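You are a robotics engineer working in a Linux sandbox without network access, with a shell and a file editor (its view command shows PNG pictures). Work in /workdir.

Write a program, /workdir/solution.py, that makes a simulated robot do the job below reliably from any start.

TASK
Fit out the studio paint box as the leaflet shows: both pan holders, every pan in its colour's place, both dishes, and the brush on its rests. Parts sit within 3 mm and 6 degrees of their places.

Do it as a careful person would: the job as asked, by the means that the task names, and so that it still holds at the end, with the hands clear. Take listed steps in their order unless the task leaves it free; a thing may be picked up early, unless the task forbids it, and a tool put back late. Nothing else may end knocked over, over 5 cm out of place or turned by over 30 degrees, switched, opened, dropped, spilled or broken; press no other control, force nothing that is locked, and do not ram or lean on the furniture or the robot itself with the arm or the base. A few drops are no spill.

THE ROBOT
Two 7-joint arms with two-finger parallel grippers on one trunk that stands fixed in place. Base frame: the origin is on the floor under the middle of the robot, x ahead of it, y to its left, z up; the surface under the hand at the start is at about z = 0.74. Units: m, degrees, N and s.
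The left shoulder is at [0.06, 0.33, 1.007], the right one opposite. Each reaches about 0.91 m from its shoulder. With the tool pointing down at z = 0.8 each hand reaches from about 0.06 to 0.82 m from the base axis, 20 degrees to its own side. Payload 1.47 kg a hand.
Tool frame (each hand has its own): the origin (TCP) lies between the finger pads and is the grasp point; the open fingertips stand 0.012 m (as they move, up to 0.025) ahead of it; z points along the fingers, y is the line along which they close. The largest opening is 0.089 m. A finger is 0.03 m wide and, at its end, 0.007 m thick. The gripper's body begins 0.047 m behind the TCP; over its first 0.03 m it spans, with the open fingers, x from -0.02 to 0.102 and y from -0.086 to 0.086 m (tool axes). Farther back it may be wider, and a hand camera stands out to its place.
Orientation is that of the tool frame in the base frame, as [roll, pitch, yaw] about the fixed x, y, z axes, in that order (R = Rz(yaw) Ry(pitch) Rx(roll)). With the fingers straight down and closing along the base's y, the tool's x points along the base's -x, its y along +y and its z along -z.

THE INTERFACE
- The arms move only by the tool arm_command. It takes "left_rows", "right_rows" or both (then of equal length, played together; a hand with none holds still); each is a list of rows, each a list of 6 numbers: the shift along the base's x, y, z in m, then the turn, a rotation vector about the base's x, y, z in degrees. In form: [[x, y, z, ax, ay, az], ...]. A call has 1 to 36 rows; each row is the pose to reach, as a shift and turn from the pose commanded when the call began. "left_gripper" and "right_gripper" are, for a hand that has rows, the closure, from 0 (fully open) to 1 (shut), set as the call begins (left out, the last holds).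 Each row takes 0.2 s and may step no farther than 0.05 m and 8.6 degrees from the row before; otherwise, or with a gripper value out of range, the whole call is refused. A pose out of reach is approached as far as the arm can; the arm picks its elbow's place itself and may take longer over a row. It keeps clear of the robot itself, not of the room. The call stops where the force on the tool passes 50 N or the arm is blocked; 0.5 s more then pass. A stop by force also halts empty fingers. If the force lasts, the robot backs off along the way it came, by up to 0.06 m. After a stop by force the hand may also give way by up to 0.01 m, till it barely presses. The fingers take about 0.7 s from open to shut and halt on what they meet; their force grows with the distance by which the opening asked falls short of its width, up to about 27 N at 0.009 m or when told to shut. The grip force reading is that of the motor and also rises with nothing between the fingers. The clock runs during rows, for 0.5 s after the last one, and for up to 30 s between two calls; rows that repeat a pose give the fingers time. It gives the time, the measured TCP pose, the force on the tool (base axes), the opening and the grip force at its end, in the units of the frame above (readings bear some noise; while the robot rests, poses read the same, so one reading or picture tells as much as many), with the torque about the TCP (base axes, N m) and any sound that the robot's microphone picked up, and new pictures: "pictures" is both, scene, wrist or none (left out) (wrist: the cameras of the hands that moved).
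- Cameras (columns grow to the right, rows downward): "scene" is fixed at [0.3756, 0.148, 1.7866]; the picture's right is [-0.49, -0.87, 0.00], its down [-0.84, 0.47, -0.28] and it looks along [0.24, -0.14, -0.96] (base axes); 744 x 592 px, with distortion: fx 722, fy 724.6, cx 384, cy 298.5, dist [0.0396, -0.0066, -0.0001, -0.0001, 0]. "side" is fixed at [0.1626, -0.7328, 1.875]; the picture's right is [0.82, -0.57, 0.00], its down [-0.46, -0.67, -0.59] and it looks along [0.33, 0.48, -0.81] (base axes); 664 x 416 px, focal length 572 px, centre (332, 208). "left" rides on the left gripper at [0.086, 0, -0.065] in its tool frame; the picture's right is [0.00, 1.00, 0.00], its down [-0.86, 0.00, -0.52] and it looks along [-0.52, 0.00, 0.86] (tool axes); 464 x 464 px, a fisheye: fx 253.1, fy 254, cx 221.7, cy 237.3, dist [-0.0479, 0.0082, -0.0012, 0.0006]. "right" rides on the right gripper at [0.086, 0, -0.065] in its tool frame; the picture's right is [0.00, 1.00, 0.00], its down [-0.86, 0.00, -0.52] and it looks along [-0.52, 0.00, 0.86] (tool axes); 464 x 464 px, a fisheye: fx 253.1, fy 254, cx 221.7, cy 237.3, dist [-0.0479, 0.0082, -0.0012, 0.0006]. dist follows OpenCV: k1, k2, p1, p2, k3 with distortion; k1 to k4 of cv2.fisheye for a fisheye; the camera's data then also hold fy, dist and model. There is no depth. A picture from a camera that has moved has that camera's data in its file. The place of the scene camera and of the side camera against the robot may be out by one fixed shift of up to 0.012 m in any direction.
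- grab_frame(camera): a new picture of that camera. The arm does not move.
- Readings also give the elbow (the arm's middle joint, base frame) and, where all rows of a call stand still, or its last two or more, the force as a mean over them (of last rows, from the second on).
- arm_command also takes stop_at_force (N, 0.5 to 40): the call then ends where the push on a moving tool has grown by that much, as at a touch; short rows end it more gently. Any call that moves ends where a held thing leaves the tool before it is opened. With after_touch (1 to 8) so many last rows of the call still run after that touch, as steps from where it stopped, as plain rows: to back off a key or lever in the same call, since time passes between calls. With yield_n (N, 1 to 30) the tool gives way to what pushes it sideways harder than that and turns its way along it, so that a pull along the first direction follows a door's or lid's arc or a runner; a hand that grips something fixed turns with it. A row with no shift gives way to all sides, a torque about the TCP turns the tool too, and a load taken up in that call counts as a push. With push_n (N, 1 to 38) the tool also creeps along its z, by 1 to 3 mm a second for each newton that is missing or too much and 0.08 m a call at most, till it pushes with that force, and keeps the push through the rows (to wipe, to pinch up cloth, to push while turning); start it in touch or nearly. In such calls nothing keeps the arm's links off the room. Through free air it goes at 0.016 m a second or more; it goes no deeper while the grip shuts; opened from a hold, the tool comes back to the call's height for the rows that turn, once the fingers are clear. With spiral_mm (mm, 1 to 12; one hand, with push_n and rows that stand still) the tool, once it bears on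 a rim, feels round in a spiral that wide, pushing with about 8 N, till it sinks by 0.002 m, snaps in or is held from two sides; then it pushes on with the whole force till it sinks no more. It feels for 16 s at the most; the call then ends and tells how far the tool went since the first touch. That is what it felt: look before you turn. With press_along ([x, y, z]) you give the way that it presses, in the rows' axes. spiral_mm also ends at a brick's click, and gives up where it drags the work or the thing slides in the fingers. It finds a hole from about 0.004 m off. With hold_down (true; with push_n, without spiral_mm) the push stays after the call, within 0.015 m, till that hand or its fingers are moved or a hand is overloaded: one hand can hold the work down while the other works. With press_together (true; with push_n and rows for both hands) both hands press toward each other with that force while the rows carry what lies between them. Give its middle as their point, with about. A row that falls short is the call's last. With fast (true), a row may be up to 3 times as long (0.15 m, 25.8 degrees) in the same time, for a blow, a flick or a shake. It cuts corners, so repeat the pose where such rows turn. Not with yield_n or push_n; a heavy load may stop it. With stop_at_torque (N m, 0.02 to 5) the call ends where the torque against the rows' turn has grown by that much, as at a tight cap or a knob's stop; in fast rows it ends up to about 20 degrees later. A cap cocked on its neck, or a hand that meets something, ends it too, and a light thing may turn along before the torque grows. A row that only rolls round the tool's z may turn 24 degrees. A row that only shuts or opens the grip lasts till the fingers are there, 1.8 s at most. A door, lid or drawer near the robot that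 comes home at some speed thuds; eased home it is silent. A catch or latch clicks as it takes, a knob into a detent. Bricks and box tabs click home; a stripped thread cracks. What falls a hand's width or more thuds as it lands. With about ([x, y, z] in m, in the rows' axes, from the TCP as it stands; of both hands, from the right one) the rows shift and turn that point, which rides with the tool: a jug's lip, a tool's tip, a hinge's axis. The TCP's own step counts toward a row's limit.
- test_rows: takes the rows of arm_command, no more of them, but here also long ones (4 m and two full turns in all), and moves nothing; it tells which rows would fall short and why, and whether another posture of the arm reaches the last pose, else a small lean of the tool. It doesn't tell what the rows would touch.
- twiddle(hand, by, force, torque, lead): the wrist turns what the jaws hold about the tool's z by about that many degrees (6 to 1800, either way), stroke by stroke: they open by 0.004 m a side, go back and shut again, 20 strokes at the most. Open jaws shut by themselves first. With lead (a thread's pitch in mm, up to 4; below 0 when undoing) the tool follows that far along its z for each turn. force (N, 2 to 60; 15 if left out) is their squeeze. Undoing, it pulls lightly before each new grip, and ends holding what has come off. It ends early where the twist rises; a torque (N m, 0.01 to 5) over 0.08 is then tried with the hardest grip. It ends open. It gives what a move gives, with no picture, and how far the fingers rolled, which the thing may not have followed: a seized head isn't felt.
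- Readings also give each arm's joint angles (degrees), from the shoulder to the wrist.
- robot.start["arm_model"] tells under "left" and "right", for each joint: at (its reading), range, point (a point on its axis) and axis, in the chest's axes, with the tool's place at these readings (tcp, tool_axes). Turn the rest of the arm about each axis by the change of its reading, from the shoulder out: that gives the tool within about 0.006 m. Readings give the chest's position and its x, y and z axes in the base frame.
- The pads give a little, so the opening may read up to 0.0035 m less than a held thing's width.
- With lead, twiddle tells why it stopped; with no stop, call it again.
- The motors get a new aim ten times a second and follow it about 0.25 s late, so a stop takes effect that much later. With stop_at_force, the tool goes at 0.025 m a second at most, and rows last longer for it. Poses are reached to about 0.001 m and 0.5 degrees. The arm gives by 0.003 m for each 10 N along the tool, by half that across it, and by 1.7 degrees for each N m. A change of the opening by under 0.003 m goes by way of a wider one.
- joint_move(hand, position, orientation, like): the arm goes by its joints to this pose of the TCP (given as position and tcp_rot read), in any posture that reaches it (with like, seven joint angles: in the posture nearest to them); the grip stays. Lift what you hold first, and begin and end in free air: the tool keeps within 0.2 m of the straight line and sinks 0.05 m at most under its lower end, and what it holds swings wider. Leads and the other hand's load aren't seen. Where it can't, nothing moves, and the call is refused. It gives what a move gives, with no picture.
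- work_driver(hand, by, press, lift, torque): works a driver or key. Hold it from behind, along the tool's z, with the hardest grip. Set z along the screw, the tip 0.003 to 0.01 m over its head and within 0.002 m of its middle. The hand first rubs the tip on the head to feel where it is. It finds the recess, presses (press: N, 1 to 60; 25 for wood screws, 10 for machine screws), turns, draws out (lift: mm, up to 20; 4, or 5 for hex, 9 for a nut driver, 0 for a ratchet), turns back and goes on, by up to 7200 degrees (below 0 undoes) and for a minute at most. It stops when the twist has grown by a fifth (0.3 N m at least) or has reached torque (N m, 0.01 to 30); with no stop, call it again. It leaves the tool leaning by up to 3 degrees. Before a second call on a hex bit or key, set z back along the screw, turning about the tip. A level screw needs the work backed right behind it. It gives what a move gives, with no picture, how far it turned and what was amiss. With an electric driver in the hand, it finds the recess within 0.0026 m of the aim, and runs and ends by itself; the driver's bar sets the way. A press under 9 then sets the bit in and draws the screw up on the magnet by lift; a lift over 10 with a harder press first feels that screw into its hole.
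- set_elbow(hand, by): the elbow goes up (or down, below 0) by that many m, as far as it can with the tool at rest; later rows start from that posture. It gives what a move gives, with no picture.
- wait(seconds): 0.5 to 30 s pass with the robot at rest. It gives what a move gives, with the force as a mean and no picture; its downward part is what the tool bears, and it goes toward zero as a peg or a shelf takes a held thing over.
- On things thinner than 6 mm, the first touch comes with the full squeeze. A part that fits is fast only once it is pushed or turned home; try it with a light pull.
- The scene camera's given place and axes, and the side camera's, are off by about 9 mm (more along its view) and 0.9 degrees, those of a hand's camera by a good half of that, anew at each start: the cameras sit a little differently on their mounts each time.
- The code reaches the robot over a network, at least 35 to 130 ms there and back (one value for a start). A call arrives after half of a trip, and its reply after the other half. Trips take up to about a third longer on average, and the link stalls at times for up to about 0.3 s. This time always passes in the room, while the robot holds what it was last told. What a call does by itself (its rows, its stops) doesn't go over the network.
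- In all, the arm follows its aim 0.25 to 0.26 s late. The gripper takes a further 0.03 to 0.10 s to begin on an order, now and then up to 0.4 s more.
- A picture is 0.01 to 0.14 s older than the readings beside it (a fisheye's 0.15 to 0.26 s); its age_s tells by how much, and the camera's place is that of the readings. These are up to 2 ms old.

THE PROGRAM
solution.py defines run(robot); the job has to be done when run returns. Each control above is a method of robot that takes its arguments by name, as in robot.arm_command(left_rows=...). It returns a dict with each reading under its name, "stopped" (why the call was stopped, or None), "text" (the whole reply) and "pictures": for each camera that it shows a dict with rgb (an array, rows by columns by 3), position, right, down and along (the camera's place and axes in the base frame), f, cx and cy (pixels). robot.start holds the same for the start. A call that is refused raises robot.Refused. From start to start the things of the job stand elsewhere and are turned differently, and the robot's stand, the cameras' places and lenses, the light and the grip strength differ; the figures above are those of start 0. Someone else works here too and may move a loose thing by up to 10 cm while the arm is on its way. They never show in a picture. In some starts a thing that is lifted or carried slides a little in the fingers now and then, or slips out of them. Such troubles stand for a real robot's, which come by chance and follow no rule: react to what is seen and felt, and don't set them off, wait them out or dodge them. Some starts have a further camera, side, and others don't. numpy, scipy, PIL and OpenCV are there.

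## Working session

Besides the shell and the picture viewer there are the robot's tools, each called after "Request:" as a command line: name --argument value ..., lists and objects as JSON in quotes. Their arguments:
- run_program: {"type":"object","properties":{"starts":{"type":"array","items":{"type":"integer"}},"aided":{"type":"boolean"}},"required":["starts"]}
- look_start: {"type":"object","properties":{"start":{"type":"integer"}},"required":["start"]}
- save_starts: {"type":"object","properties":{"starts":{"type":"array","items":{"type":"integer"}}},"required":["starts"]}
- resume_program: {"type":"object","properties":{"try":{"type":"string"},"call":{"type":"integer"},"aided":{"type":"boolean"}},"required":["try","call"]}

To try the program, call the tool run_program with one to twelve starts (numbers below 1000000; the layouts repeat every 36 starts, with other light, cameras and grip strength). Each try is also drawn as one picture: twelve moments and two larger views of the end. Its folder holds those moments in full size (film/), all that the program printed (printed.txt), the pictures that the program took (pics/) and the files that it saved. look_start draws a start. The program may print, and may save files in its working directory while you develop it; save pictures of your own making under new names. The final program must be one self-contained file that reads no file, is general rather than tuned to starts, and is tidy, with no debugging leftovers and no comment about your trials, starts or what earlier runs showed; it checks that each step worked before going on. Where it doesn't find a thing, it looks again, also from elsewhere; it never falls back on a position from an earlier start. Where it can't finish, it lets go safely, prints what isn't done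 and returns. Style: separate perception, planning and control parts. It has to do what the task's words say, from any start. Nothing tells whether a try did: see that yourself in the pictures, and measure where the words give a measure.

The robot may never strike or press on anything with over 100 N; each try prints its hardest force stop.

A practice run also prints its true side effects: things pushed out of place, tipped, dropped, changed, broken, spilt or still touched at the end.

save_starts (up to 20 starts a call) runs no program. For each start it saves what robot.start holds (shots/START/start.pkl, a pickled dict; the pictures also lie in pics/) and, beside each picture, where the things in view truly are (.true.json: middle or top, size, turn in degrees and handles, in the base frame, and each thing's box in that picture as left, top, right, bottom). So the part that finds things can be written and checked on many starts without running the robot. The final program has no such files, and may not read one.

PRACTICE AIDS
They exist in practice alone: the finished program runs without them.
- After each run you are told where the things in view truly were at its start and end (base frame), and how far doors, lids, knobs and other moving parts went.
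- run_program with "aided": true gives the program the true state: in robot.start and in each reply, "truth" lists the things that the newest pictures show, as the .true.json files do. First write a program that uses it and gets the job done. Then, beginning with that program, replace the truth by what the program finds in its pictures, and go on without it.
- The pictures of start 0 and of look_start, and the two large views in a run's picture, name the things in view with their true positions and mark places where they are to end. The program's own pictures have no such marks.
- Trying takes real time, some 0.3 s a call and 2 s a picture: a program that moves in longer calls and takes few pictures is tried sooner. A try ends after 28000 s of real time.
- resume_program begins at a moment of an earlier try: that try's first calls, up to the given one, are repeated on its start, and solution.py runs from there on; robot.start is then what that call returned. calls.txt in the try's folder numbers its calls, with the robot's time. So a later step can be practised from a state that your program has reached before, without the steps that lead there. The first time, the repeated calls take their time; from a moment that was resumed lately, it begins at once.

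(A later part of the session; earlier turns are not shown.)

```bash
cd /workdir && cat src/28_scene.py src/30_reach.py
```

```text
# ----------------------------------------------------------------------------------------------
# Perception: the scene as a whole
# ----------------------------------------------------------------------------------------------

def refit(thing, pictures, moves, cover):
    """A thing's pose in these pictures, if it is within a few mm of where it was, and how well they show it."""
    if not pictures:
        return thing.frame, 0.0
    if thing.shape not in PANS:
        return fit(thing.shape.edges, thing.frame, pictures, moves, (5, 3, 2), cover)
    face = max((Face(thing.shape, lie) for lie in LIES), key=lambda face: (thing.frame @ face.frame)[2, 2])
    frames, scores = FaceScore(pictures).climb(face, thing.frame[None], 1 * MM, 3, moves, count=60)
    return fit(face.edges, frames[0], pictures, moves, (1.5, 1.2), cover)[0], scores[0]


def stands_proud(thing, quality, pictures, cover):
    """Whether the pictures show a part clearly better with an edge on the rim of its hollow than lying in it."""
    leans = [(0, 0, 0), (9, 0, 0), (-9, 0, 0), (0, 12, 0), (0, -12, 0)]
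    guesses = above(thing.frame, 2 * MM) @ pose(turn=leans if thing.shape in PANS else leans[:1])
    frame, rating = max((refit(Thing(thing.shape, guess), pictures, FREE, cover) for guess in guesses),
                        key=lambda match: match[1])
    body = thing.shape.solids[0]
    rise = (body.at(frame).corners() - body.at(thing.frame).corners())[..., 2].max()
    note("proud", thing.shape.name, rise / MM, rating - quality, inverse(thing.frame) @ frame)
    return rise > 3.3 * MM and rating > quality + 0.08


def ground(table):
    return Solids.spanning((-500, 2000, -2000, 2000, -40, 0)).at(level(0, 0, table))


def solids_of(things):
    return Solids.join([thing.solids for thing in things])


class Scene:
    """What is on the table and where, and which part is meant for which place."""

    SEEN, SURE = 0.3, 0.55

    def __init__(self, box, leaflet, paints):
        self.box, self.leaflet, self.paints = box, leaflet, paints
        self.table = box.position[2] - BOX.size[2]
        self.mats, self.stands, self.parts, self.clutter = [], [], [], Solids()

    def _bearers(self):
        return [self.box] + self.mats + [part for part in self.fitted() if part.shape in HOLDERS]

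    def _things(self):
        return [self.box, self.leaflet] + self.mats + self.stands + self.parts

    def floors(self):
        """The surfaces on which a part may lie flat."""
        return Solids.join([ground(self.table)] + [thing.solids[0] for thing in self._bearers()])

    def obstacles(self, without=None):
        """Everything that stands on those surfaces."""
        bearers = self._bearers()
        return Solids.join([self.clutter] + [thing.solids[1:] if thing in bearers else thing.solids
                                             for thing in self._things() if thing is not without])

    def _kit(self):
        """The box with what sits in it, the surfaces that have hollows being as low as those."""
        bearers = self._bearers()
        return Solids.join([Solids.join([thing.solids[0].at(pose(-HOLLOW * UP)), thing.solids[1:]])
                            if thing in bearers else thing.solids for thing in [self.box] + self.fitted()])

    def _surroundings(self):
        """What a loose pan may rest against, other than its like."""
        things = [self.leaflet] + self.mats + self.stands + [part for part in self.loose() if part.shape not in PANS]
        return Solids.join([ground(self.table), self._kit(), solids_of(things)])

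    def cover(self, without=None):
        """What may hide a thing from a camera."""
        return solids_of([self.leaflet] + [part for part in self.parts if part is not without])

    def seated(self, place):
        return next((part for part in self.parts if part.seat is place), None)

    def fitted(self):
        """The parts that sit in their places, the holders first."""
        return sorted((part for part in self.parts if part.seat), key=lambda part: part.seat.step)

    def loose(self):
        return [part for part in self.parts if not part.seat]

    def empty_places(self):
        return [place for place in PLACES if not self.seated(place)]

    def base_of(self, place):
        """The thing that takes the part for this place."""
        return place.within and self.seated(place.within) or self.box

    def target(self, place):
        base = self.base_of(place)
        return base.frame @ (place.frame if base is self.box else inverse(place.within.frame) @ place.frame)

    def lies_at(self, part, place):
        return np.linalg.norm(part.position - origin(self.target(place))) < 8 * MM

    def doubtful(self, part):
        """Whether a part needs a closer look before it is gripped."""
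        return not part.inspected and (part.shape not in PANS or not part.upright or part.quality < self.SURE)

    def _misfit(self, part, place):
        """Below 0 if this part may be the one for this place."""
        misfit = 0.2 - part.quality + 0.05 * np.linalg.norm(part.position - origin(self.target(place)))
        if part.shape not in PANS:
            return misfit
        apart = 0.1 if part.tint is None else tint_distance(part.tint[None], self.paints[part.shape])[0, place.pocket]
        if lean_of(part.frame) > 60:
            apart = 0.4 * min(apart, 0.25)
        return misfit + 3 * apart if apart < 0.14 else 1.0

    def choice(self):
        """The loose part that is meant for each empty place."""
        places, parts = self.empty_places(), self.loose()
        misfits = np.array([[self._misfit(part, place) if part.shape is place.shape else 1.0 for part in parts]
                            for place in places]).reshape(len(places), len(parts))
        pairs = zip(*linear_sum_assignment(np.minimum(misfits, 0)))
        return {places[i]: parts[j] for i, j in pairs if misfits[i, j] < 0}

    def blockers(self, place, part):
        """The other loose parts that lie on or right beside a place."""
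        return [other for other in self.loose() if other is not part
                and other.solids.clearance(place.shape.solids, self.target(place)) < 10 * MM]

    def neighbours(self, part):
        """The other loose parts that may keep the hand from a part."""
        return [other for other in self.loose()
                if other is not part and other.solids.distances(part.position).min() < 60 * MM]

    def _shift(self, thing, frame):
        """Give a thing a new pose; the box and what sits in it move as one."""
        kit, motion = [self.box] + self.fitted(), frame @ inverse(thing.frame)
        for moved in kit if thing in kit else [thing]:
            moved.frame = motion @ moved.frame

    def track(self, thing, picture, hidden=Solids()):
        """Bring a thing's place up to date from one close picture; false if it isn't there."""
        frame, quality = refit(thing, [picture], SLIDING, Solids.join([self.cover(thing), hidden]))
        note("track", thing, frame, quality)
        if quality < self.SEEN or np.linalg.norm(origin(frame) - thing.position) > 5 * MM:
            return False
        if thing.shape is BRUSH:  # One view along the brush tells little of where its ends are.
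            frame = frame @ pose([-(inverse(thing.frame) @ frame)[0, 3], 0, 0])
        self._shift(thing, frame)
        return True

    def confirm(self, part, place, pictures, closely=False):
        """Whether these pictures show the part sitting in this place; it is marked accordingly.

        Only close pictures from several sides tell whether it is all the way down.
        """
        target, cover = self.target(place), self.cover(part)
        top = pose([0, 0, part.shape.size[2] / 2])
        views = best_pictures(pictures, origin(target @ top), 5)
        frame, quality = refit(Thing(part.shape, target), views, SLIDING, cover)
        offset, tint = inverse(target) @ frame, part.tint
        sits = (quality > self.SEEN and np.linalg.norm(origin(offset)) < 2.3 * MM
                and abs(wrap(yaw_of(offset), part.shape.period)) < 6)
        if sits and part.shape in PANS:
            tint = colour_at(origin(frame @ top), views)
            sits = tint_distance(tint[None], self.paints[part.shape])[0, place.pocket] < 0.16
            note("tint", place.name, tint_distance(tint[None], self.paints[part.shape])[0].round(2))
        if sits and closely and len(views) > 1:
            sits = not stands_proud(Thing(part.shape, frame), quality, views, cover)
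        note("confirm", place.name, sits, len(views), offset, quality)
        if sits:
            part.seat, part.frame, part.tint = place, frame, tint
        else:
            part.unseat()
        return sits

    def check_kit(self, pictures, closely=False):
        """Find the box again, and confirm all that sat in it; closely, also that no two colours are mixed up."""
        self._follow_box(pictures)
        for part in self.fitted():
            self.confirm(part, part.seat, pictures, closely)
        for shape in PANS if closely else ():
            pans = [part for part in self.fitted() if part.shape is shape]
            tints = np.reshape([pan.tint for pan in pans], (-1, 3))
            apart = tint_distance(tints, self.paints[shape][[pan.seat.pocket for pan in pans]])
            rows, columns = linear_sum_assignment(apart)
            if np.trace(apart) > apart[rows, columns].sum() + 0.06:
                for row in rows[rows != columns]:
                    pans[row].unseat()

    def match_again(self, part, pictures):
        """Put what close pictures show of a part in its stead."""
        self.parts.remove(part)
        floors = self.floors()
        if part.shape in PANS:
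            found = match_pan(part.position, pictures, floors, self._kit(), self._surroundings())
        elif part.shape is DISH:
            found = match_dish(part.position, pictures, floors)
        else:
            found = match_long_thing(part.shape, level(*part.position[:2], self.table, yaw_of(part.frame)), pictures)
        note("again", part, found)
        if found.quality > self.SEEN:
            self.parts.append(replace(found, inspected=True))

    def update(self, pictures, thorough=False):
        """Find everything anew in an overview; a thorough search also tries what only one picture hints at."""
        self.parts = self.fitted()
        self.check_kit(pictures)
        unsure, self.parts = self.loose(), self.fitted()
        self.mats = find_mats(pictures, self.table)
        self._find_long_parts(pictures)
        self._find_small_parts(pictures, 1 if thorough else 2)
        chosen = list(self.choice().values())
        self.parts = [part for part in self.parts if part.seat or part in chosen or part.quality > 0.47]
        self.parts += [part for part in unsure if solids_of(self.loose()).distances(part.position).min(initial=1) > 0]
        self.clutter = find_clutter(pictures, self.table, solids_of(self._things()))

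    def _follow_box(self, pictures):
        """Find the box again; what sits in it goes with it."""
        frame, quality = refit(self.box, best_pictures(pictures, self.box.position, 8), SLIDING, self.cover())
        note("box", self.box, frame, quality)
        if quality < 0.5 and (box := find_box(pictures, self.table)):
            views = best_pictures(pictures, box.position, 8)
            for guess in box.frame @ spin(2, np.array([0, 180])):
                cover = solids_of(self.fitted()).at(guess @ inverse(self.box.frame))
                frame, quality = max((frame, quality), fit(BOX.edges, guess, views, SLIDING, (8, 5, 3, 2), cover),
                                     key=lambda match: match[1])
        self._shift(self.box, frame)

    def _find_long_parts(self, pictures):
        """The holders and the brush, and the stands on which they were laid out."""
        known = solids_of([self.leaflet] + self.parts)
        for shapes, hue in ((HOLDERS, "holder"), ((BRUSH,), "brush")):
            missing = [shape for shape in shapes if all(part.shape is not shape for part in self.parts)]
            self.parts += find_long_things(missing, hue, pictures, self.table, known) if missing else []
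        cradles = [Thing(CRADLE, part.frame @ pose([0, 0, -11 * MM])) for part in self.loose()
                   if part.shape is BRUSH and part.position[2] - self.floors().top(part.position)[0] > 8 * MM]
        self.stands = cradles or [stand for stand in self.stands if stand.shape is CRADLE]
        if not any(part.shape in HOLDERS for part in self.loose()):
            known = solids_of([self.leaflet, self.box] + self.parts + self.stands)
            self.stands += find_long_things([STRIP, STRIP], "strip", pictures, self.table, known)

    def _find_small_parts(self, pictures, votes):
        floors = self.floors()
        cover = solids_of([self.leaflet] + self.parts)
        patches = [even_patches(picture, floors, cover) for picture in pictures]
        missing = sum(place.shape is DISH for place in self.empty_places())
        if missing:
            dishes = [match_dish(spot, pictures, floors) for spot in agreed_spots(patches, (500, 2600), 16 * MM, votes)]
            self.parts += apart_from_each_other([dish for dish in dishes if dish.quality > 0.42])[:missing]
        spots = agreed_spots(patches, (25, 560), 9 * MM, votes)
        taken = solids_of(self.fitted() + [part for part in self.loose() if part.shape is DISH])
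        for on_parts in (False, True):
            if any(place.shape in PANS and place not in self.choice() for place in self.empty_places()):
                self._find_pans([spot for spot in spots if np.isfinite(taken.top(spot)[0]) == on_parts], pictures)

    def _find_pans(self, spots, pictures):
        floors, kit, solids, pans = self.floors(), self._kit(), self._surroundings(), []
        for spot in spots:
            if not np.isfinite(solids_of([pan for pan in pans if pan.quality > 0.5]).top(spot)[0]):
                pans.append(match_pan(spot, pictures, floors, kit, solids))
        self.parts += apart_from_each_other([pan for pan in pans if pan.quality > self.SEEN])


def apart_from_each_other(things):
    """The best matches first, without those that lie inside a better one."""
    kept = []
    for thing in sorted(things, key=lambda thing: -thing.quality):
        if solids_of(kept).distances(thing.position).min(initial=1) > 4 * MM:
            kept.append(thing)
    return kept


# ----------------------------------------------------------------------------------------------
# Planning: what the arms can reach
# ----------------------------------------------------------------------------------------------

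def tool_pose(position, yaw, tilt=0.0):
    """Fingers down; yaw 0 has the camera on the robot's side, and a tilt over 0 raises it."""
    return pose(position) @ spin(2, yaw) @ spin(1, 180.0 + np.asarray(tilt))


class Reach:
    """One arm with its elbow up: which tool poses suit it, and how it turns between them."""

    STRETCH_MARGIN = 10 * MM
    NEAREST_WRIST = 0.2
    LEAST_BEND = 14.0
    MOST_TWIST = 138.0
    TRUNK_MARGIN = 0.19
    MOST_CROSSING = 0.28

    def __init__(self, model, chest):
        points, axes = np.array(model["point"]) + chest, np.array(model["axis"])
        along = np.array(model["tool_axes"])[2]
        self.shoulder, self.outward = points[1], np.sign(points[1, 1])
        self.upper = np.linalg.norm(points[3] - points[1])
        self.fore = np.linalg.norm(points[5] - points[3])
        self.skew = np.arccos(abs(unit(points[5] - points[3]) @ axes[4]))
        to_tool = model["tcp"] + chest - points[5]
        self.length = to_tool @ along
        self.offset = np.linalg.norm(to_tool - self.length * along)
        self.signs = np.sign(axes[0][2]), -np.sign(axes[6] @ along)

    def bearing(self, position):
        d = position - self.shoulder
        return np.degrees(np.arctan2(d[..., 1], d[..., 0]))

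    def posture(self, tools):
        """The wrist's place and distance from the shoulder, its bend, and the last joint's twist."""
        along = tools[..., :3, 2]
        back = origin(tools) - self.length * along
        forearm = unit((origin(tools) - self.shoulder) * [1, 1, 0]) + UP * 0.5
        for _ in range(5):
            outward = unit(forearm - along * dot(forearm, along)[..., None])
            wrist = back - self.offset * outward
            d = wrist - self.shoulder
            span = np.linalg.norm(d, axis=-1)
            cosine = (span ** 2 + self.fore ** 2 - self.upper ** 2) / (2 * span * self.fore)
            slope = np.arcsin(d[..., 2] / span) - np.arccos(np.clip(cosine, -1, 1)) - self.skew
            forearm = unit(d * [1, 1, 0]) * np.cos(slope)[..., None] + UP * np.sin(slope)[..., None]
        bend = np.degrees(np.arccos(np.clip(dot(forearm, along), -1, 1)))
        upward = unit(d * [1, 1, 0]) * -np.sin(slope)[..., None] + UP * np.cos(slope)[..., None]
        bend = np.where(dot(along, upward) < 0, bend, -bend)
        x = tools[..., :3, 0]
        twist = np.degrees(np.arctan2(dot(np.cross(x, outward), along), dot(x, outward)))
        return wrist, span, bend, twist

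    def slack(self, tools):
        """How far poses keep from each of the arm's limits; 1 is ample."""
        wrist, span, bend, twist = self.posture(tools)
        return np.stack([(self.upper + self.fore - self.STRETCH_MARGIN - span) / 0.015,
                         (span - self.NEAREST_WRIST) / 0.04,
                         (bend - self.LEAST_BEND) / 12,
                         (self.MOST_TWIST - np.abs(twist)) / 30,
                         (wrist[..., 2] - tools[..., 2, 3] - 0.07) / 0.04,
                         (tools[..., 0, 3] - self.TRUNK_MARGIN) / 0.04,
                         (tools[..., 1, 3] * self.outward + self.MOST_CROSSING) / 0.05])

    def strain(self, tools):
        """0 for an easy pose, about 1 near a limit, and infinite where the margin to one is used up."""
        slack = self.slack(tools)
        strain = np.sum(np.maximum(1 - slack, 0) ** 2 + 8 * np.maximum(-slack, 0), 0)
        return np.where(slack.min(0) < -0.4, np.inf, strain)

    def _coordinates(self, tool):
        tilt = turn_between(-UP, tool[:3, 2])
        yaw = yaw_of(pose(turn=-tilt) @ tool)
        return np.r_[origin(tool), tilt, wrap(yaw - self.bearing(origin(tool)))]

    def between(self, start, goal):
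        """Closely spaced poses on a straight line, turning the way that the last joint allows."""
        a, b = self._coordinates(start), self._coordinates(goal)
        count = 2 + int(max(np.linalg.norm(b[:3] - a[:3]) / 0.008, np.abs(b[3:] - a[3:]).max() / 3))
        c = np.linspace(a, b, count)
        yaw = c[:, 6] + self.bearing(c[:, :3]) + 180
        return nudge(tool_pose(c[:, :3], yaw), turn=c[:, 3:6])

    def joints_like(self, tool):
        """Rough joint angles of the elbow-up posture at a pose."""
        _, _, bend, twist = self.posture(tool)
        return [float(v) for v in (self.signs[0] * self.bearing(origin(tool)), 0, 0, 110, 0, bend,
                                   self.signs[1] * twist)]
```

```bash
cd /workdir && cat src/32_grips.py src/34_plan.py src/40_control.py
```

```text
# ----------------------------------------------------------------------------------------------
# Planning: grips
# ----------------------------------------------------------------------------------------------

@dataclass
class Handling:
    """How a shape may be held (mm and degrees).

    The fingers close along its y axis turned by one of `jaws`, and lean about that line by one of
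    `pitches`. Their tips pass its middle by one of `depths`, one of `offsets` aside. `area` is the
    contact that makes a firm hold, of which a grip needs the share `least`. A `skew` is a turn away
    from square that the pads undo in closing.
    """
    jaws: tuple
    pitches: range
    offsets: range
    depths: tuple
    area: float
    least: float = 0.35
    skews: tuple = ()
    rolls: tuple = (0,)


PAN_HANDLING = Handling((0, 90), range(0, 360, 6), range(-12, 13, 3), (-6, -4.5, -3, -1.5, 0, 1.5, 3), 80,
                        skews=tuple(skew for a in (12, -12, 24, -24, 36, -36) for skew in ((0, 0, a), (a * 0.7, 0, 0))))
HOLDER_HANDLING = Handling((0,), range(1), range(-24, 25, 8), (-0.7, 0, 1, 2.5, 4), 140, least=0.6,
                           skews=tuple((roll, 0, 0) for roll in (4, -4, 8, -8, 12, -12)))
HANDLING = {FULL_PAN: PAN_HANDLING, HALF_PAN: PAN_HANDLING, FULL_HOLDER: HOLDER_HANDLING, HALF_HOLDER: HOLDER_HANDLING,
            DISH: Handling((0,), range(-30, 31, 10), range(1), (-5, -2, 1), 330),
            BRUSH: Handling((0, 180), range(-20, 21, 10), range(-2, 3, 2), (2.5, 4, 6), 270,
                            rolls=(0, 10, -10, 20, -20, 30, -30))}


def symmetries(shape):
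    """The turns that leave a shape as it was."""
    yaw, roll = grid(np.arange(0, 360, max(shape.period, 15)), HANDLING[shape].rolls)
    return spin(2, yaw) @ spin(0, roll)


@dataclass(eq=False)
class Grips:
    """Grips of one width: the tool's poses in the shape's frame as it shuts and as it holds, and their costs."""
    width: float
    opening: float
    square: bool
    picks: np.ndarray
    holds: np.ndarray
    costs: np.ndarray

    @property
    def release(self):
        return self.width + 6 * MM


@functools.cache
def grips_for(shape):
    """All sets of grips for a shape, the better ones first."""
    way, sets = HANDLING[shape], []
    pitch, offset, depth = grid(way.pitches, way.offsets, way.depths)
    lean, tip = spin(1, 180.0 + pitch), pose(np.c_[offset, 0 * offset, depth] * MM)
    for jaw in way.jaws:
        length, width, height = np.abs(spin(2, jaw)[:3, :3]) @ shape.size
        u, w = grid((np.arange(40) - 19.5) / 40 * length, (np.arange(20) - 9.5) / 20 * height)
        face = transform(inverse(lean @ tip), np.c_[u, 0 * u, w])
        beside, tool = np.abs(face[..., 0]) < PAD_HALF_WIDTH, lean @ tip @ pose([0, 0, -tip_reach(width)])
        for skew in ((0, 0, 0),) + way.skews:
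            covered = beside & (face[..., 2] < -np.radians(abs(skew[0])) * width / 2)
            firmness = covered.mean(1) * length * height / MM ** 2 / way.area
            lever = np.abs(covered @ u) / np.maximum(covered.sum(1), 1)
            costs = (0.1 + 3 * np.maximum(1 - firmness, 0) ** 2 + (lever / (12 * MM)) ** 2 + (offset / 30) ** 2
                     + depth / 100 + any(skew) * (1 + np.abs(skew) @ [0.12, 0, 0.07]))
            span, firm = np.abs(pose(turn=skew)[1, :3]) @ [length, width, height], firmness > way.least
            picks, holds = spin(2, jaw) @ pose(turn=skew) @ tool[firm], spin(2, jaw) @ tool[firm]
            sets += [Grips(width, span + spare, not any(skew), picks, holds, costs[firm] + extra)
                     for spare, extra in ((14 * MM, 0), (6 * MM, 0.6)) if firm.any()]
    return sorted(sets, key=lambda grips: grips.costs.min())


def squared(held, hold):
    """A part's pose in the tool frame once the pads have lined it up as in `hold`, and centred it."""
    across = held[:3, :3] @ hold[:3, 1]
    return nudge(held, [0, -held[1, 3], 0], turn_between(across, np.array([0.0, 1.0, 0.0])))


# ----------------------------------------------------------------------------------------------
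# Planning: transfers, routes and viewpoints
# ----------------------------------------------------------------------------------------------

def padded_hand(opening, widest=None):
    return Solids.join([finger_solids(opening, widest), HAND_BODY.grown(4 * MM), HAND_CAMERA.grown(4 * MM)])


@dataclass
class Transfer:
    """One pick and place. `pick` and `hold` are tool poses in the part's frame.

    `goal` is the part's pose when it is let go: in the frame of `place`, or of the base if there is none.
    """
    side: str
    part: Thing
    grips: Grips
    pick: np.ndarray
    hold: np.ndarray
    goal: np.ndarray
    cost: float
    place: Place = None

    def holds(self, opening):
        """Whether shut fingers that stand this far apart have the part between them."""
        if self.grips.square:
            return -3.5 * MM < opening - self.grips.width < 2.5 * MM
        return min(self.part.shape.size[:2]) - 3.5 * MM < opening < self.grips.opening


class Planner:
    """Plans for both arms among these obstacles and floors; the first floor is the table."""

    MOST_LEAN = 52.0

    def __init__(self, reaches, floors, obstacles=Solids()):
        self.reaches, self.floors = reaches, floors
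        self.table = floors.corners()[0, :, 2].max()
        self.obstacles = Solids.join([floors.at(pose(-3 * MM * UP)), obstacles])

    def _crowding(self, hand, tools):
        """The cost of how close the hand comes to things on its way straight down to these poses."""
        gap = self.obstacles.clearance(hand, above(tools[:, None], np.array([0, 15 * MM, HOVER])), 3.5 * MM).min(1)
        blocked = (gap < 0.2 * MM) | (self.floors.clearance(hand, tools, 1 * MM) < 0.7 * MM)
        return np.where(blocked, np.inf, ((3.5 * MM - gap) / (3 * MM)) ** 2)

    def _easiest(self, side, frames, costs, grips, hand):
        """For each grip, which of these poses of the part suits the arm best, and its cost."""
        reach, tools = self.reaches[side], frames[:, None] @ grips
        lean = 180 - lean_of(tools)
        lowest = (tools[..., 2, :3] @ hand.corners().reshape(-1, 3).T).min(-1) + tools[..., 2, 3]
        crossing = np.maximum(-tools[..., 1, 3] * reach.outward, 0)
        total = costs[:, None] + (lean / 35) ** 2 + (crossing / 0.25) ** 2
        able = (lean < self.MOST_LEAN) & (lowest > self.table + 0.7 * MM)
        total[~able] = np.inf
        total[able] += np.maximum(reach.strain(tools[able]), reach.strain(above(tools[able])))
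        rows, columns = np.argsort(total, 0)[:4], np.arange(len(grips))
        total, tools = total[rows, columns], tools[rows, columns]
        able = np.isfinite(total)
        if able.any():
            total[able] += self._crowding(hand, tools[able])
        return rows[total.argmin(0), columns], total.min(0)

    def _transfer(self, part, goals, goal_costs, sets):
        """The cheapest way to bring a part to one of these poses, or None."""
        turns, best = symmetries(part.shape), None
        starts = part.frame @ turns
        for grips, side in itertools.product(sets, SIDES):
            lean = (180 - lean_of(starts[:, None] @ grips.picks)).min(0)
            least = np.where(lean < self.MOST_LEAN, grips.costs + (lean / 35) ** 2, np.inf)
            order = np.argsort(least)[:np.isfinite(least).sum()]
            for batch in np.array_split(order, len(order) // 40 + 1):
                if not len(batch) or best and least[batch[0]] > best.cost - 0.05:
                    break
                start, costs = self._easiest(side, starts, np.zeros(len(starts)), grips.picks[batch],
                                             padded_hand(grips.width, grips.opening))
                costs += grips.costs[batch]
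                keep = costs < (best.cost if best else np.inf)
                batch, start, costs = batch[keep], start[keep], costs[keep]
                if not len(batch):
                    continue
                goal, more = self._easiest(side, goals, goal_costs, grips.holds[batch],
                                           padded_hand(grips.width, grips.release))
                n = np.argmin(costs + more)
                if costs[n] + more[n] < (best.cost if best else np.inf):
                    turn = turns[start[n]]
                    best = Transfer(side, part, grips, turn @ grips.picks[batch[n]], turn @ grips.holds[batch[n]],
                                    goals[goal[n]] @ inverse(turn), costs[n] + more[n])
        return best

    def to_place(self, part, place, target):
        """Straight into its place: only for a part that lies level and can be gripped squarely."""
        if not part.upright:
            return None
        goals = above(target @ symmetries(part.shape), 1.2 * MM)
        move = self._transfer(part, goals, np.zeros(len(goals)), [g for g in grips_for(part.shape) if g.square])
        return move and replace(move, goal=inverse(target) @ above(move.goal, -1.2 * MM), place=place)

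    def _free_spots(self, shape, yaw):
        """Level poses on the open table that both arms reach easily, a few for each quarter turn, and their costs."""
        x, y = grid(np.arange(0.31, 0.66, 0.03), np.arange(-0.36, 0.37, 0.03))
        things = self.obstacles[1:]
        spots, costs = [], []
        for quarter in range(4):
            frames = level(x, y, self.table, yaw + 90 * quarter)
            gap = things.clearance(shape.solids, above(frames, shape.size[2] / 2), 60 * MM)
            cost = ((60 * MM - gap) / (30 * MM)) ** 2 + ((x - 0.4) / 0.3) ** 2 + (y / 0.25) ** 2 + 0.2 * (quarter % 2)
            best = [n for n in np.argsort(cost)[:2] if gap[n] > 15 * MM]
            spots.append(frames[best])
            costs.append(cost[best])
        costs = np.concatenate(costs)
        return np.concatenate(spots), costs - costs.min(initial=np.inf)

    def aside(self, part, yaw):
        """Onto the open table, right way up if that can be done, else on any side from which it can be righted."""
        spots, spot_costs = self._free_spots(part.shape, yaw)
        pan = part.shape in PANS
        leans = [(0, 0, 0)] + [lean for a in (15, -15, 30, -30) for lean in ((a, 0, 0), (0, a, 0)) if pan]
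        for lies in (LIES[:1], LIES[1:5], LIES[5:])[:3 if pan else 1]:
            spot, lie, lean, drop = grid(range(len(spots)), range(len(lies)), range(len(leans)), [1.2, 3, 5.5])
            turns = pose(turn=np.array(leans)[lean]) @ pose(turn=np.array(lies)[lie])
            goals = above(spots[spot] @ turns, depth_below(part.shape, turns) + drop * MM)
            costs = spot_costs[spot] + (np.abs(leans).sum(1)[lean] / 35) ** 2 + ((drop - 1.2) / 5) ** 2
            move = len(goals) and self._transfer(part, goals, costs, grips_for(part.shape))
            if move:
                return move
        return None

    def resting_spot(self, move, yaw):
        """Where on the open table a held part can be set down as it is, or None."""
        shape, grips = move.part.shape, move.grips
        spots, costs = self._free_spots(shape, yaw)
        if not len(spots):
            return None
        goals = above(spots, shape.size[2] / 2 + 1.2 * MM)
        best, cost = self._easiest(move.side, goals, costs, move.hold[None], padded_hand(grips.width, grips.release))
        return goals[best[0]] if np.isfinite(cost[0]) else None

    def route(self, side, start, goal, load):
        """A path on which the arm stays within its limits and `load`, in the tool frame, stays clear."""
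        reach = self.reaches[side]
        room = min(15 * MM, self.obstacles.clearance(load, np.array([start, goal])).min() - 1 * MM)
        slack = min(-0.3, reach.slack(np.array([start, goal])).min() - 0.1)

        def drawn_in(tool, lift, back):
            return nudge(tool, (lift * UP + back * unit((reach.shoulder - origin(tool)) * [1, 1, 0])) * MM)

        detours = [[]] + [[drawn_in(start, *way), drawn_in(goal, *way)]
                          for way in ((30, 0), (50, 30), (80, 80), (120, 0), (140, 140))]
        front = np.array([0.48, 0.4 * reach.shoulder[1], self.table + 0.2])
        detours += [[stops[0], tool_pose(front, 180 + reach.bearing(front)), stops[1]] for stops in detours[1:]]
        for stops in detours:
            stops = [start] + stops + [goal]
            path = np.concatenate([reach.between(a, b) for a, b in zip(stops, stops[1:])])
            if reach.slack(path).min() > slack and self.obstacles.clearance(load, path).min() >= room:
                return path
        return None

    def viewpoint(self, side, mount, target, azimuth, slant, distance):
        """The tool pose from which a hand's camera sees a target most nearly as wished, and its cost.

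        The camera is to be at this distance, `slant` degrees from straight above toward `azimuth`.
        """
        reach = self.reaches[side]
        eye = target + (spin(2, azimuth) @ spin(1, slant))[:3, 2] * distance
        turn, tilt, back = grid(np.arange(-180, 180, 15), np.arange(-24, 37, 5), [0, 0.03, 0.06, 0.1])
        eyes = eye + back[:, None] * unit((reach.shoulder - eye) * [1, 1, 0])
        tools = tool_pose(eyes, 180 + azimuth + turn, tilt) @ pose(-origin(mount))
        sight = (tools @ mount)[:, :3, :3] @ [0, -0.26, 0.966]
        aside = np.linalg.norm(turn_between(sight, unit(target - eyes)), axis=1)
        costs = reach.strain(tools) + (aside / 16) ** 2 + np.abs(turn) / 100 + (back / 0.045) ** 2
        best = np.argsort(np.where(aside < 28, costs, np.inf))[:150]
        clear = (self.obstacles.clearance(padded_hand(OPENINGS[-2]), tools[best]) > 15 * MM) & (aside[best] < 28)
        n = best[clear.argmax()]
        return tools[n], costs[n] if clear.any() else np.inf


# ----------------------------------------------------------------------------------------------
# Control
# ----------------------------------------------------------------------------------------------

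class Trouble(Exception):
    """A step did not go as planned."""


class Arm:
    """Turns paths into calls for one arm, and keeps its newest readings.

    Rows count from the commanded pose, `aim`, round which the readings scatter by a mm or so;
    so it is carried from call to call and only drawn toward them.
    """

    ROW_SHIFT = 45 * MM
    ROW_TURN = 7.7
    MOST_ROWS = 30
    TOUCH = 3.0
    PUSH = 2.0

    def __init__(self, robot, side):
        self.robot, self.side = robot, side
        self._read(robot.start)
        self.aim = self.tool
        self.reach = Reach(robot.start["arm_model"][side], np.array(robot.start["chest position"]))
        self.camera = Camera(robot.start["pictures"][side], self.tool)

    def _read(self, reply):
        self.tool = pose(reply[self.side + "_position"])
        self.tool[:3, :3] = Rotation.from_euler("xyz", reply[self.side + "_tcp_rot"], degrees=True).as_matrix()
        self.opening = reply[self.side + "_gripper_width"]
        self.contorted = abs(reply[self.side + "_joint angles"][2]) > 65

    def _call(self, control, **arguments):
        try:
            reply = getattr(self.robot, control)(**arguments)
        except self.robot.Refused as refusal:
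            raise Trouble(f"the {self.side} arm refused a move: {refusal}") from None
        self._read(reply)
        return reply

    def _command(self, tools, opening=None, **options):
        options[self.side + "_rows"] = np.hstack(step_between(self.aim, np.asarray(tools))).tolist()
        if opening is not None:
            options[self.side + "_gripper"] = closure_for(opening)
        return self._call("arm_command", **options)

    def _settle(self, aim, share):
        """Take this as the commanded pose, drawn toward the reading by a share of their difference."""
        shift, turn = step_between(aim, self.tool)
        share = share if np.linalg.norm(shift) < 10 * MM else 1.0
        self.aim = nudge(aim, share * shift, share * turn)

    def height_over(self, tool):
        return self.tool[2, 3] - tool[2, 3]

    def _spaced(self, path, step):
        """Poses along a path, one a row, slowing down toward its end."""
        path = np.concatenate([[self.aim], path])
        shifts, turns = step_between(path[:-1], path[1:])
        rows = np.maximum(np.linalg.norm(shifts, axis=1) / step, np.linalg.norm(turns, axis=1) / self.ROW_TURN)
        along = np.r_[0, np.cumsum(rows + 1e-9)]
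        ease = min(0.4, along[-1] / 3)
        marks = np.r_[np.linspace(0, along[-1] - ease, int(along[-1] - ease) + 2)[1:], along[-1]]
        leg = np.clip(np.searchsorted(along, marks) - 1, 0, len(rows) - 1)
        share = ((marks - along[leg]) / np.diff(along)[leg])[:, None]
        return nudge(path[leg], shifts[leg] * share, turns[leg] * share)

    def follow(self, path, opening=None, look=False, step=ROW_SHIFT):
        """Go along closely spaced poses to the last one; with `look`, rest there and take a picture."""
        tools = self._spaced(path, step)
        tools = np.concatenate([tools] + [tools[-1:]] * 2 * look)
        parts = np.array_split(tools, (len(tools) - 1) // self.MOST_ROWS + 1)
        for part in parts:
            reply = self._command(part, opening, pictures="wrist" if look and part is parts[-1] else "none")
            self._settle(part[-1], 1.0 if reply["stopped"] else 0.2 * (part is parts[-1]))
            if reply["stopped"] or np.linalg.norm(origin(part[-1]) - origin(self.tool)) > 10 * MM:
                raise Trouble(f"the {self.side} hand stopped short ({reply['stopped'] or 'out of reach'})")
        return Picture(self.camera, reply["pictures"][self.side]["rgb"], self.tool, self.opening) if look else None

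    def swing(self, tool):
        """Go by the joints to the elbow-up posture at this pose."""
        angles = Rotation.from_matrix(tool[:3, :3]).as_euler("xyz", degrees=True)
        self._call("joint_move", hand=self.side, position=origin(tool).tolist(), orientation=angles.tolist(),
                   like=self.reach.joints_like(tool))
        self._settle(tool, 0.5)

    def lower(self, tool, step=8 * MM):
        """Go down to a pose on a straight line, unless something is touched first; true if it was."""
        tools = self._spaced([tool], step)
        touched = bool(self._command(tools, stop_at_force=self.TOUCH)["stopped"])
        if touched:
            tool = min(tools, key=lambda row: abs(self.height_over(row)))
            tool = above(tool, self.height_over(tool))
        self._settle(tool, 0.35)
        return touched

    def feel_down(self, tool, clear, past):
        """Go down until something is touched, gently from `clear` above a pose to `past` below it."""
        if not self.lower(above(tool, clear)):
            self.lower(above(tool, -past), step=2 * MM)

    def scrub(self, tool, width):
        """Bear down lightly and feel round a pose in a figure of eight, so that a held part finds its hollow."""
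        phase = np.arange(1, 17)[:, None] / 16 * 2 * np.pi
        shifts = width * (np.sin(2 * phase) * [1, 0, 0] + np.sin(phase) * [0, 1, 0])
        tools = nudge(above(tool, self.aim[2, 3] - tool[2, 3]), shifts, 0.35 * np.sin(3 * phase) * UP)
        self._command(tools, push_n=self.PUSH, press_along=(-UP).tolist())
        self._settle(above(tool, self.height_over(tool)), 0.2)

    def set_opening(self, opening):
        if self._command([self.aim], opening)["stopped"]:
            self.aim = self.tool
```

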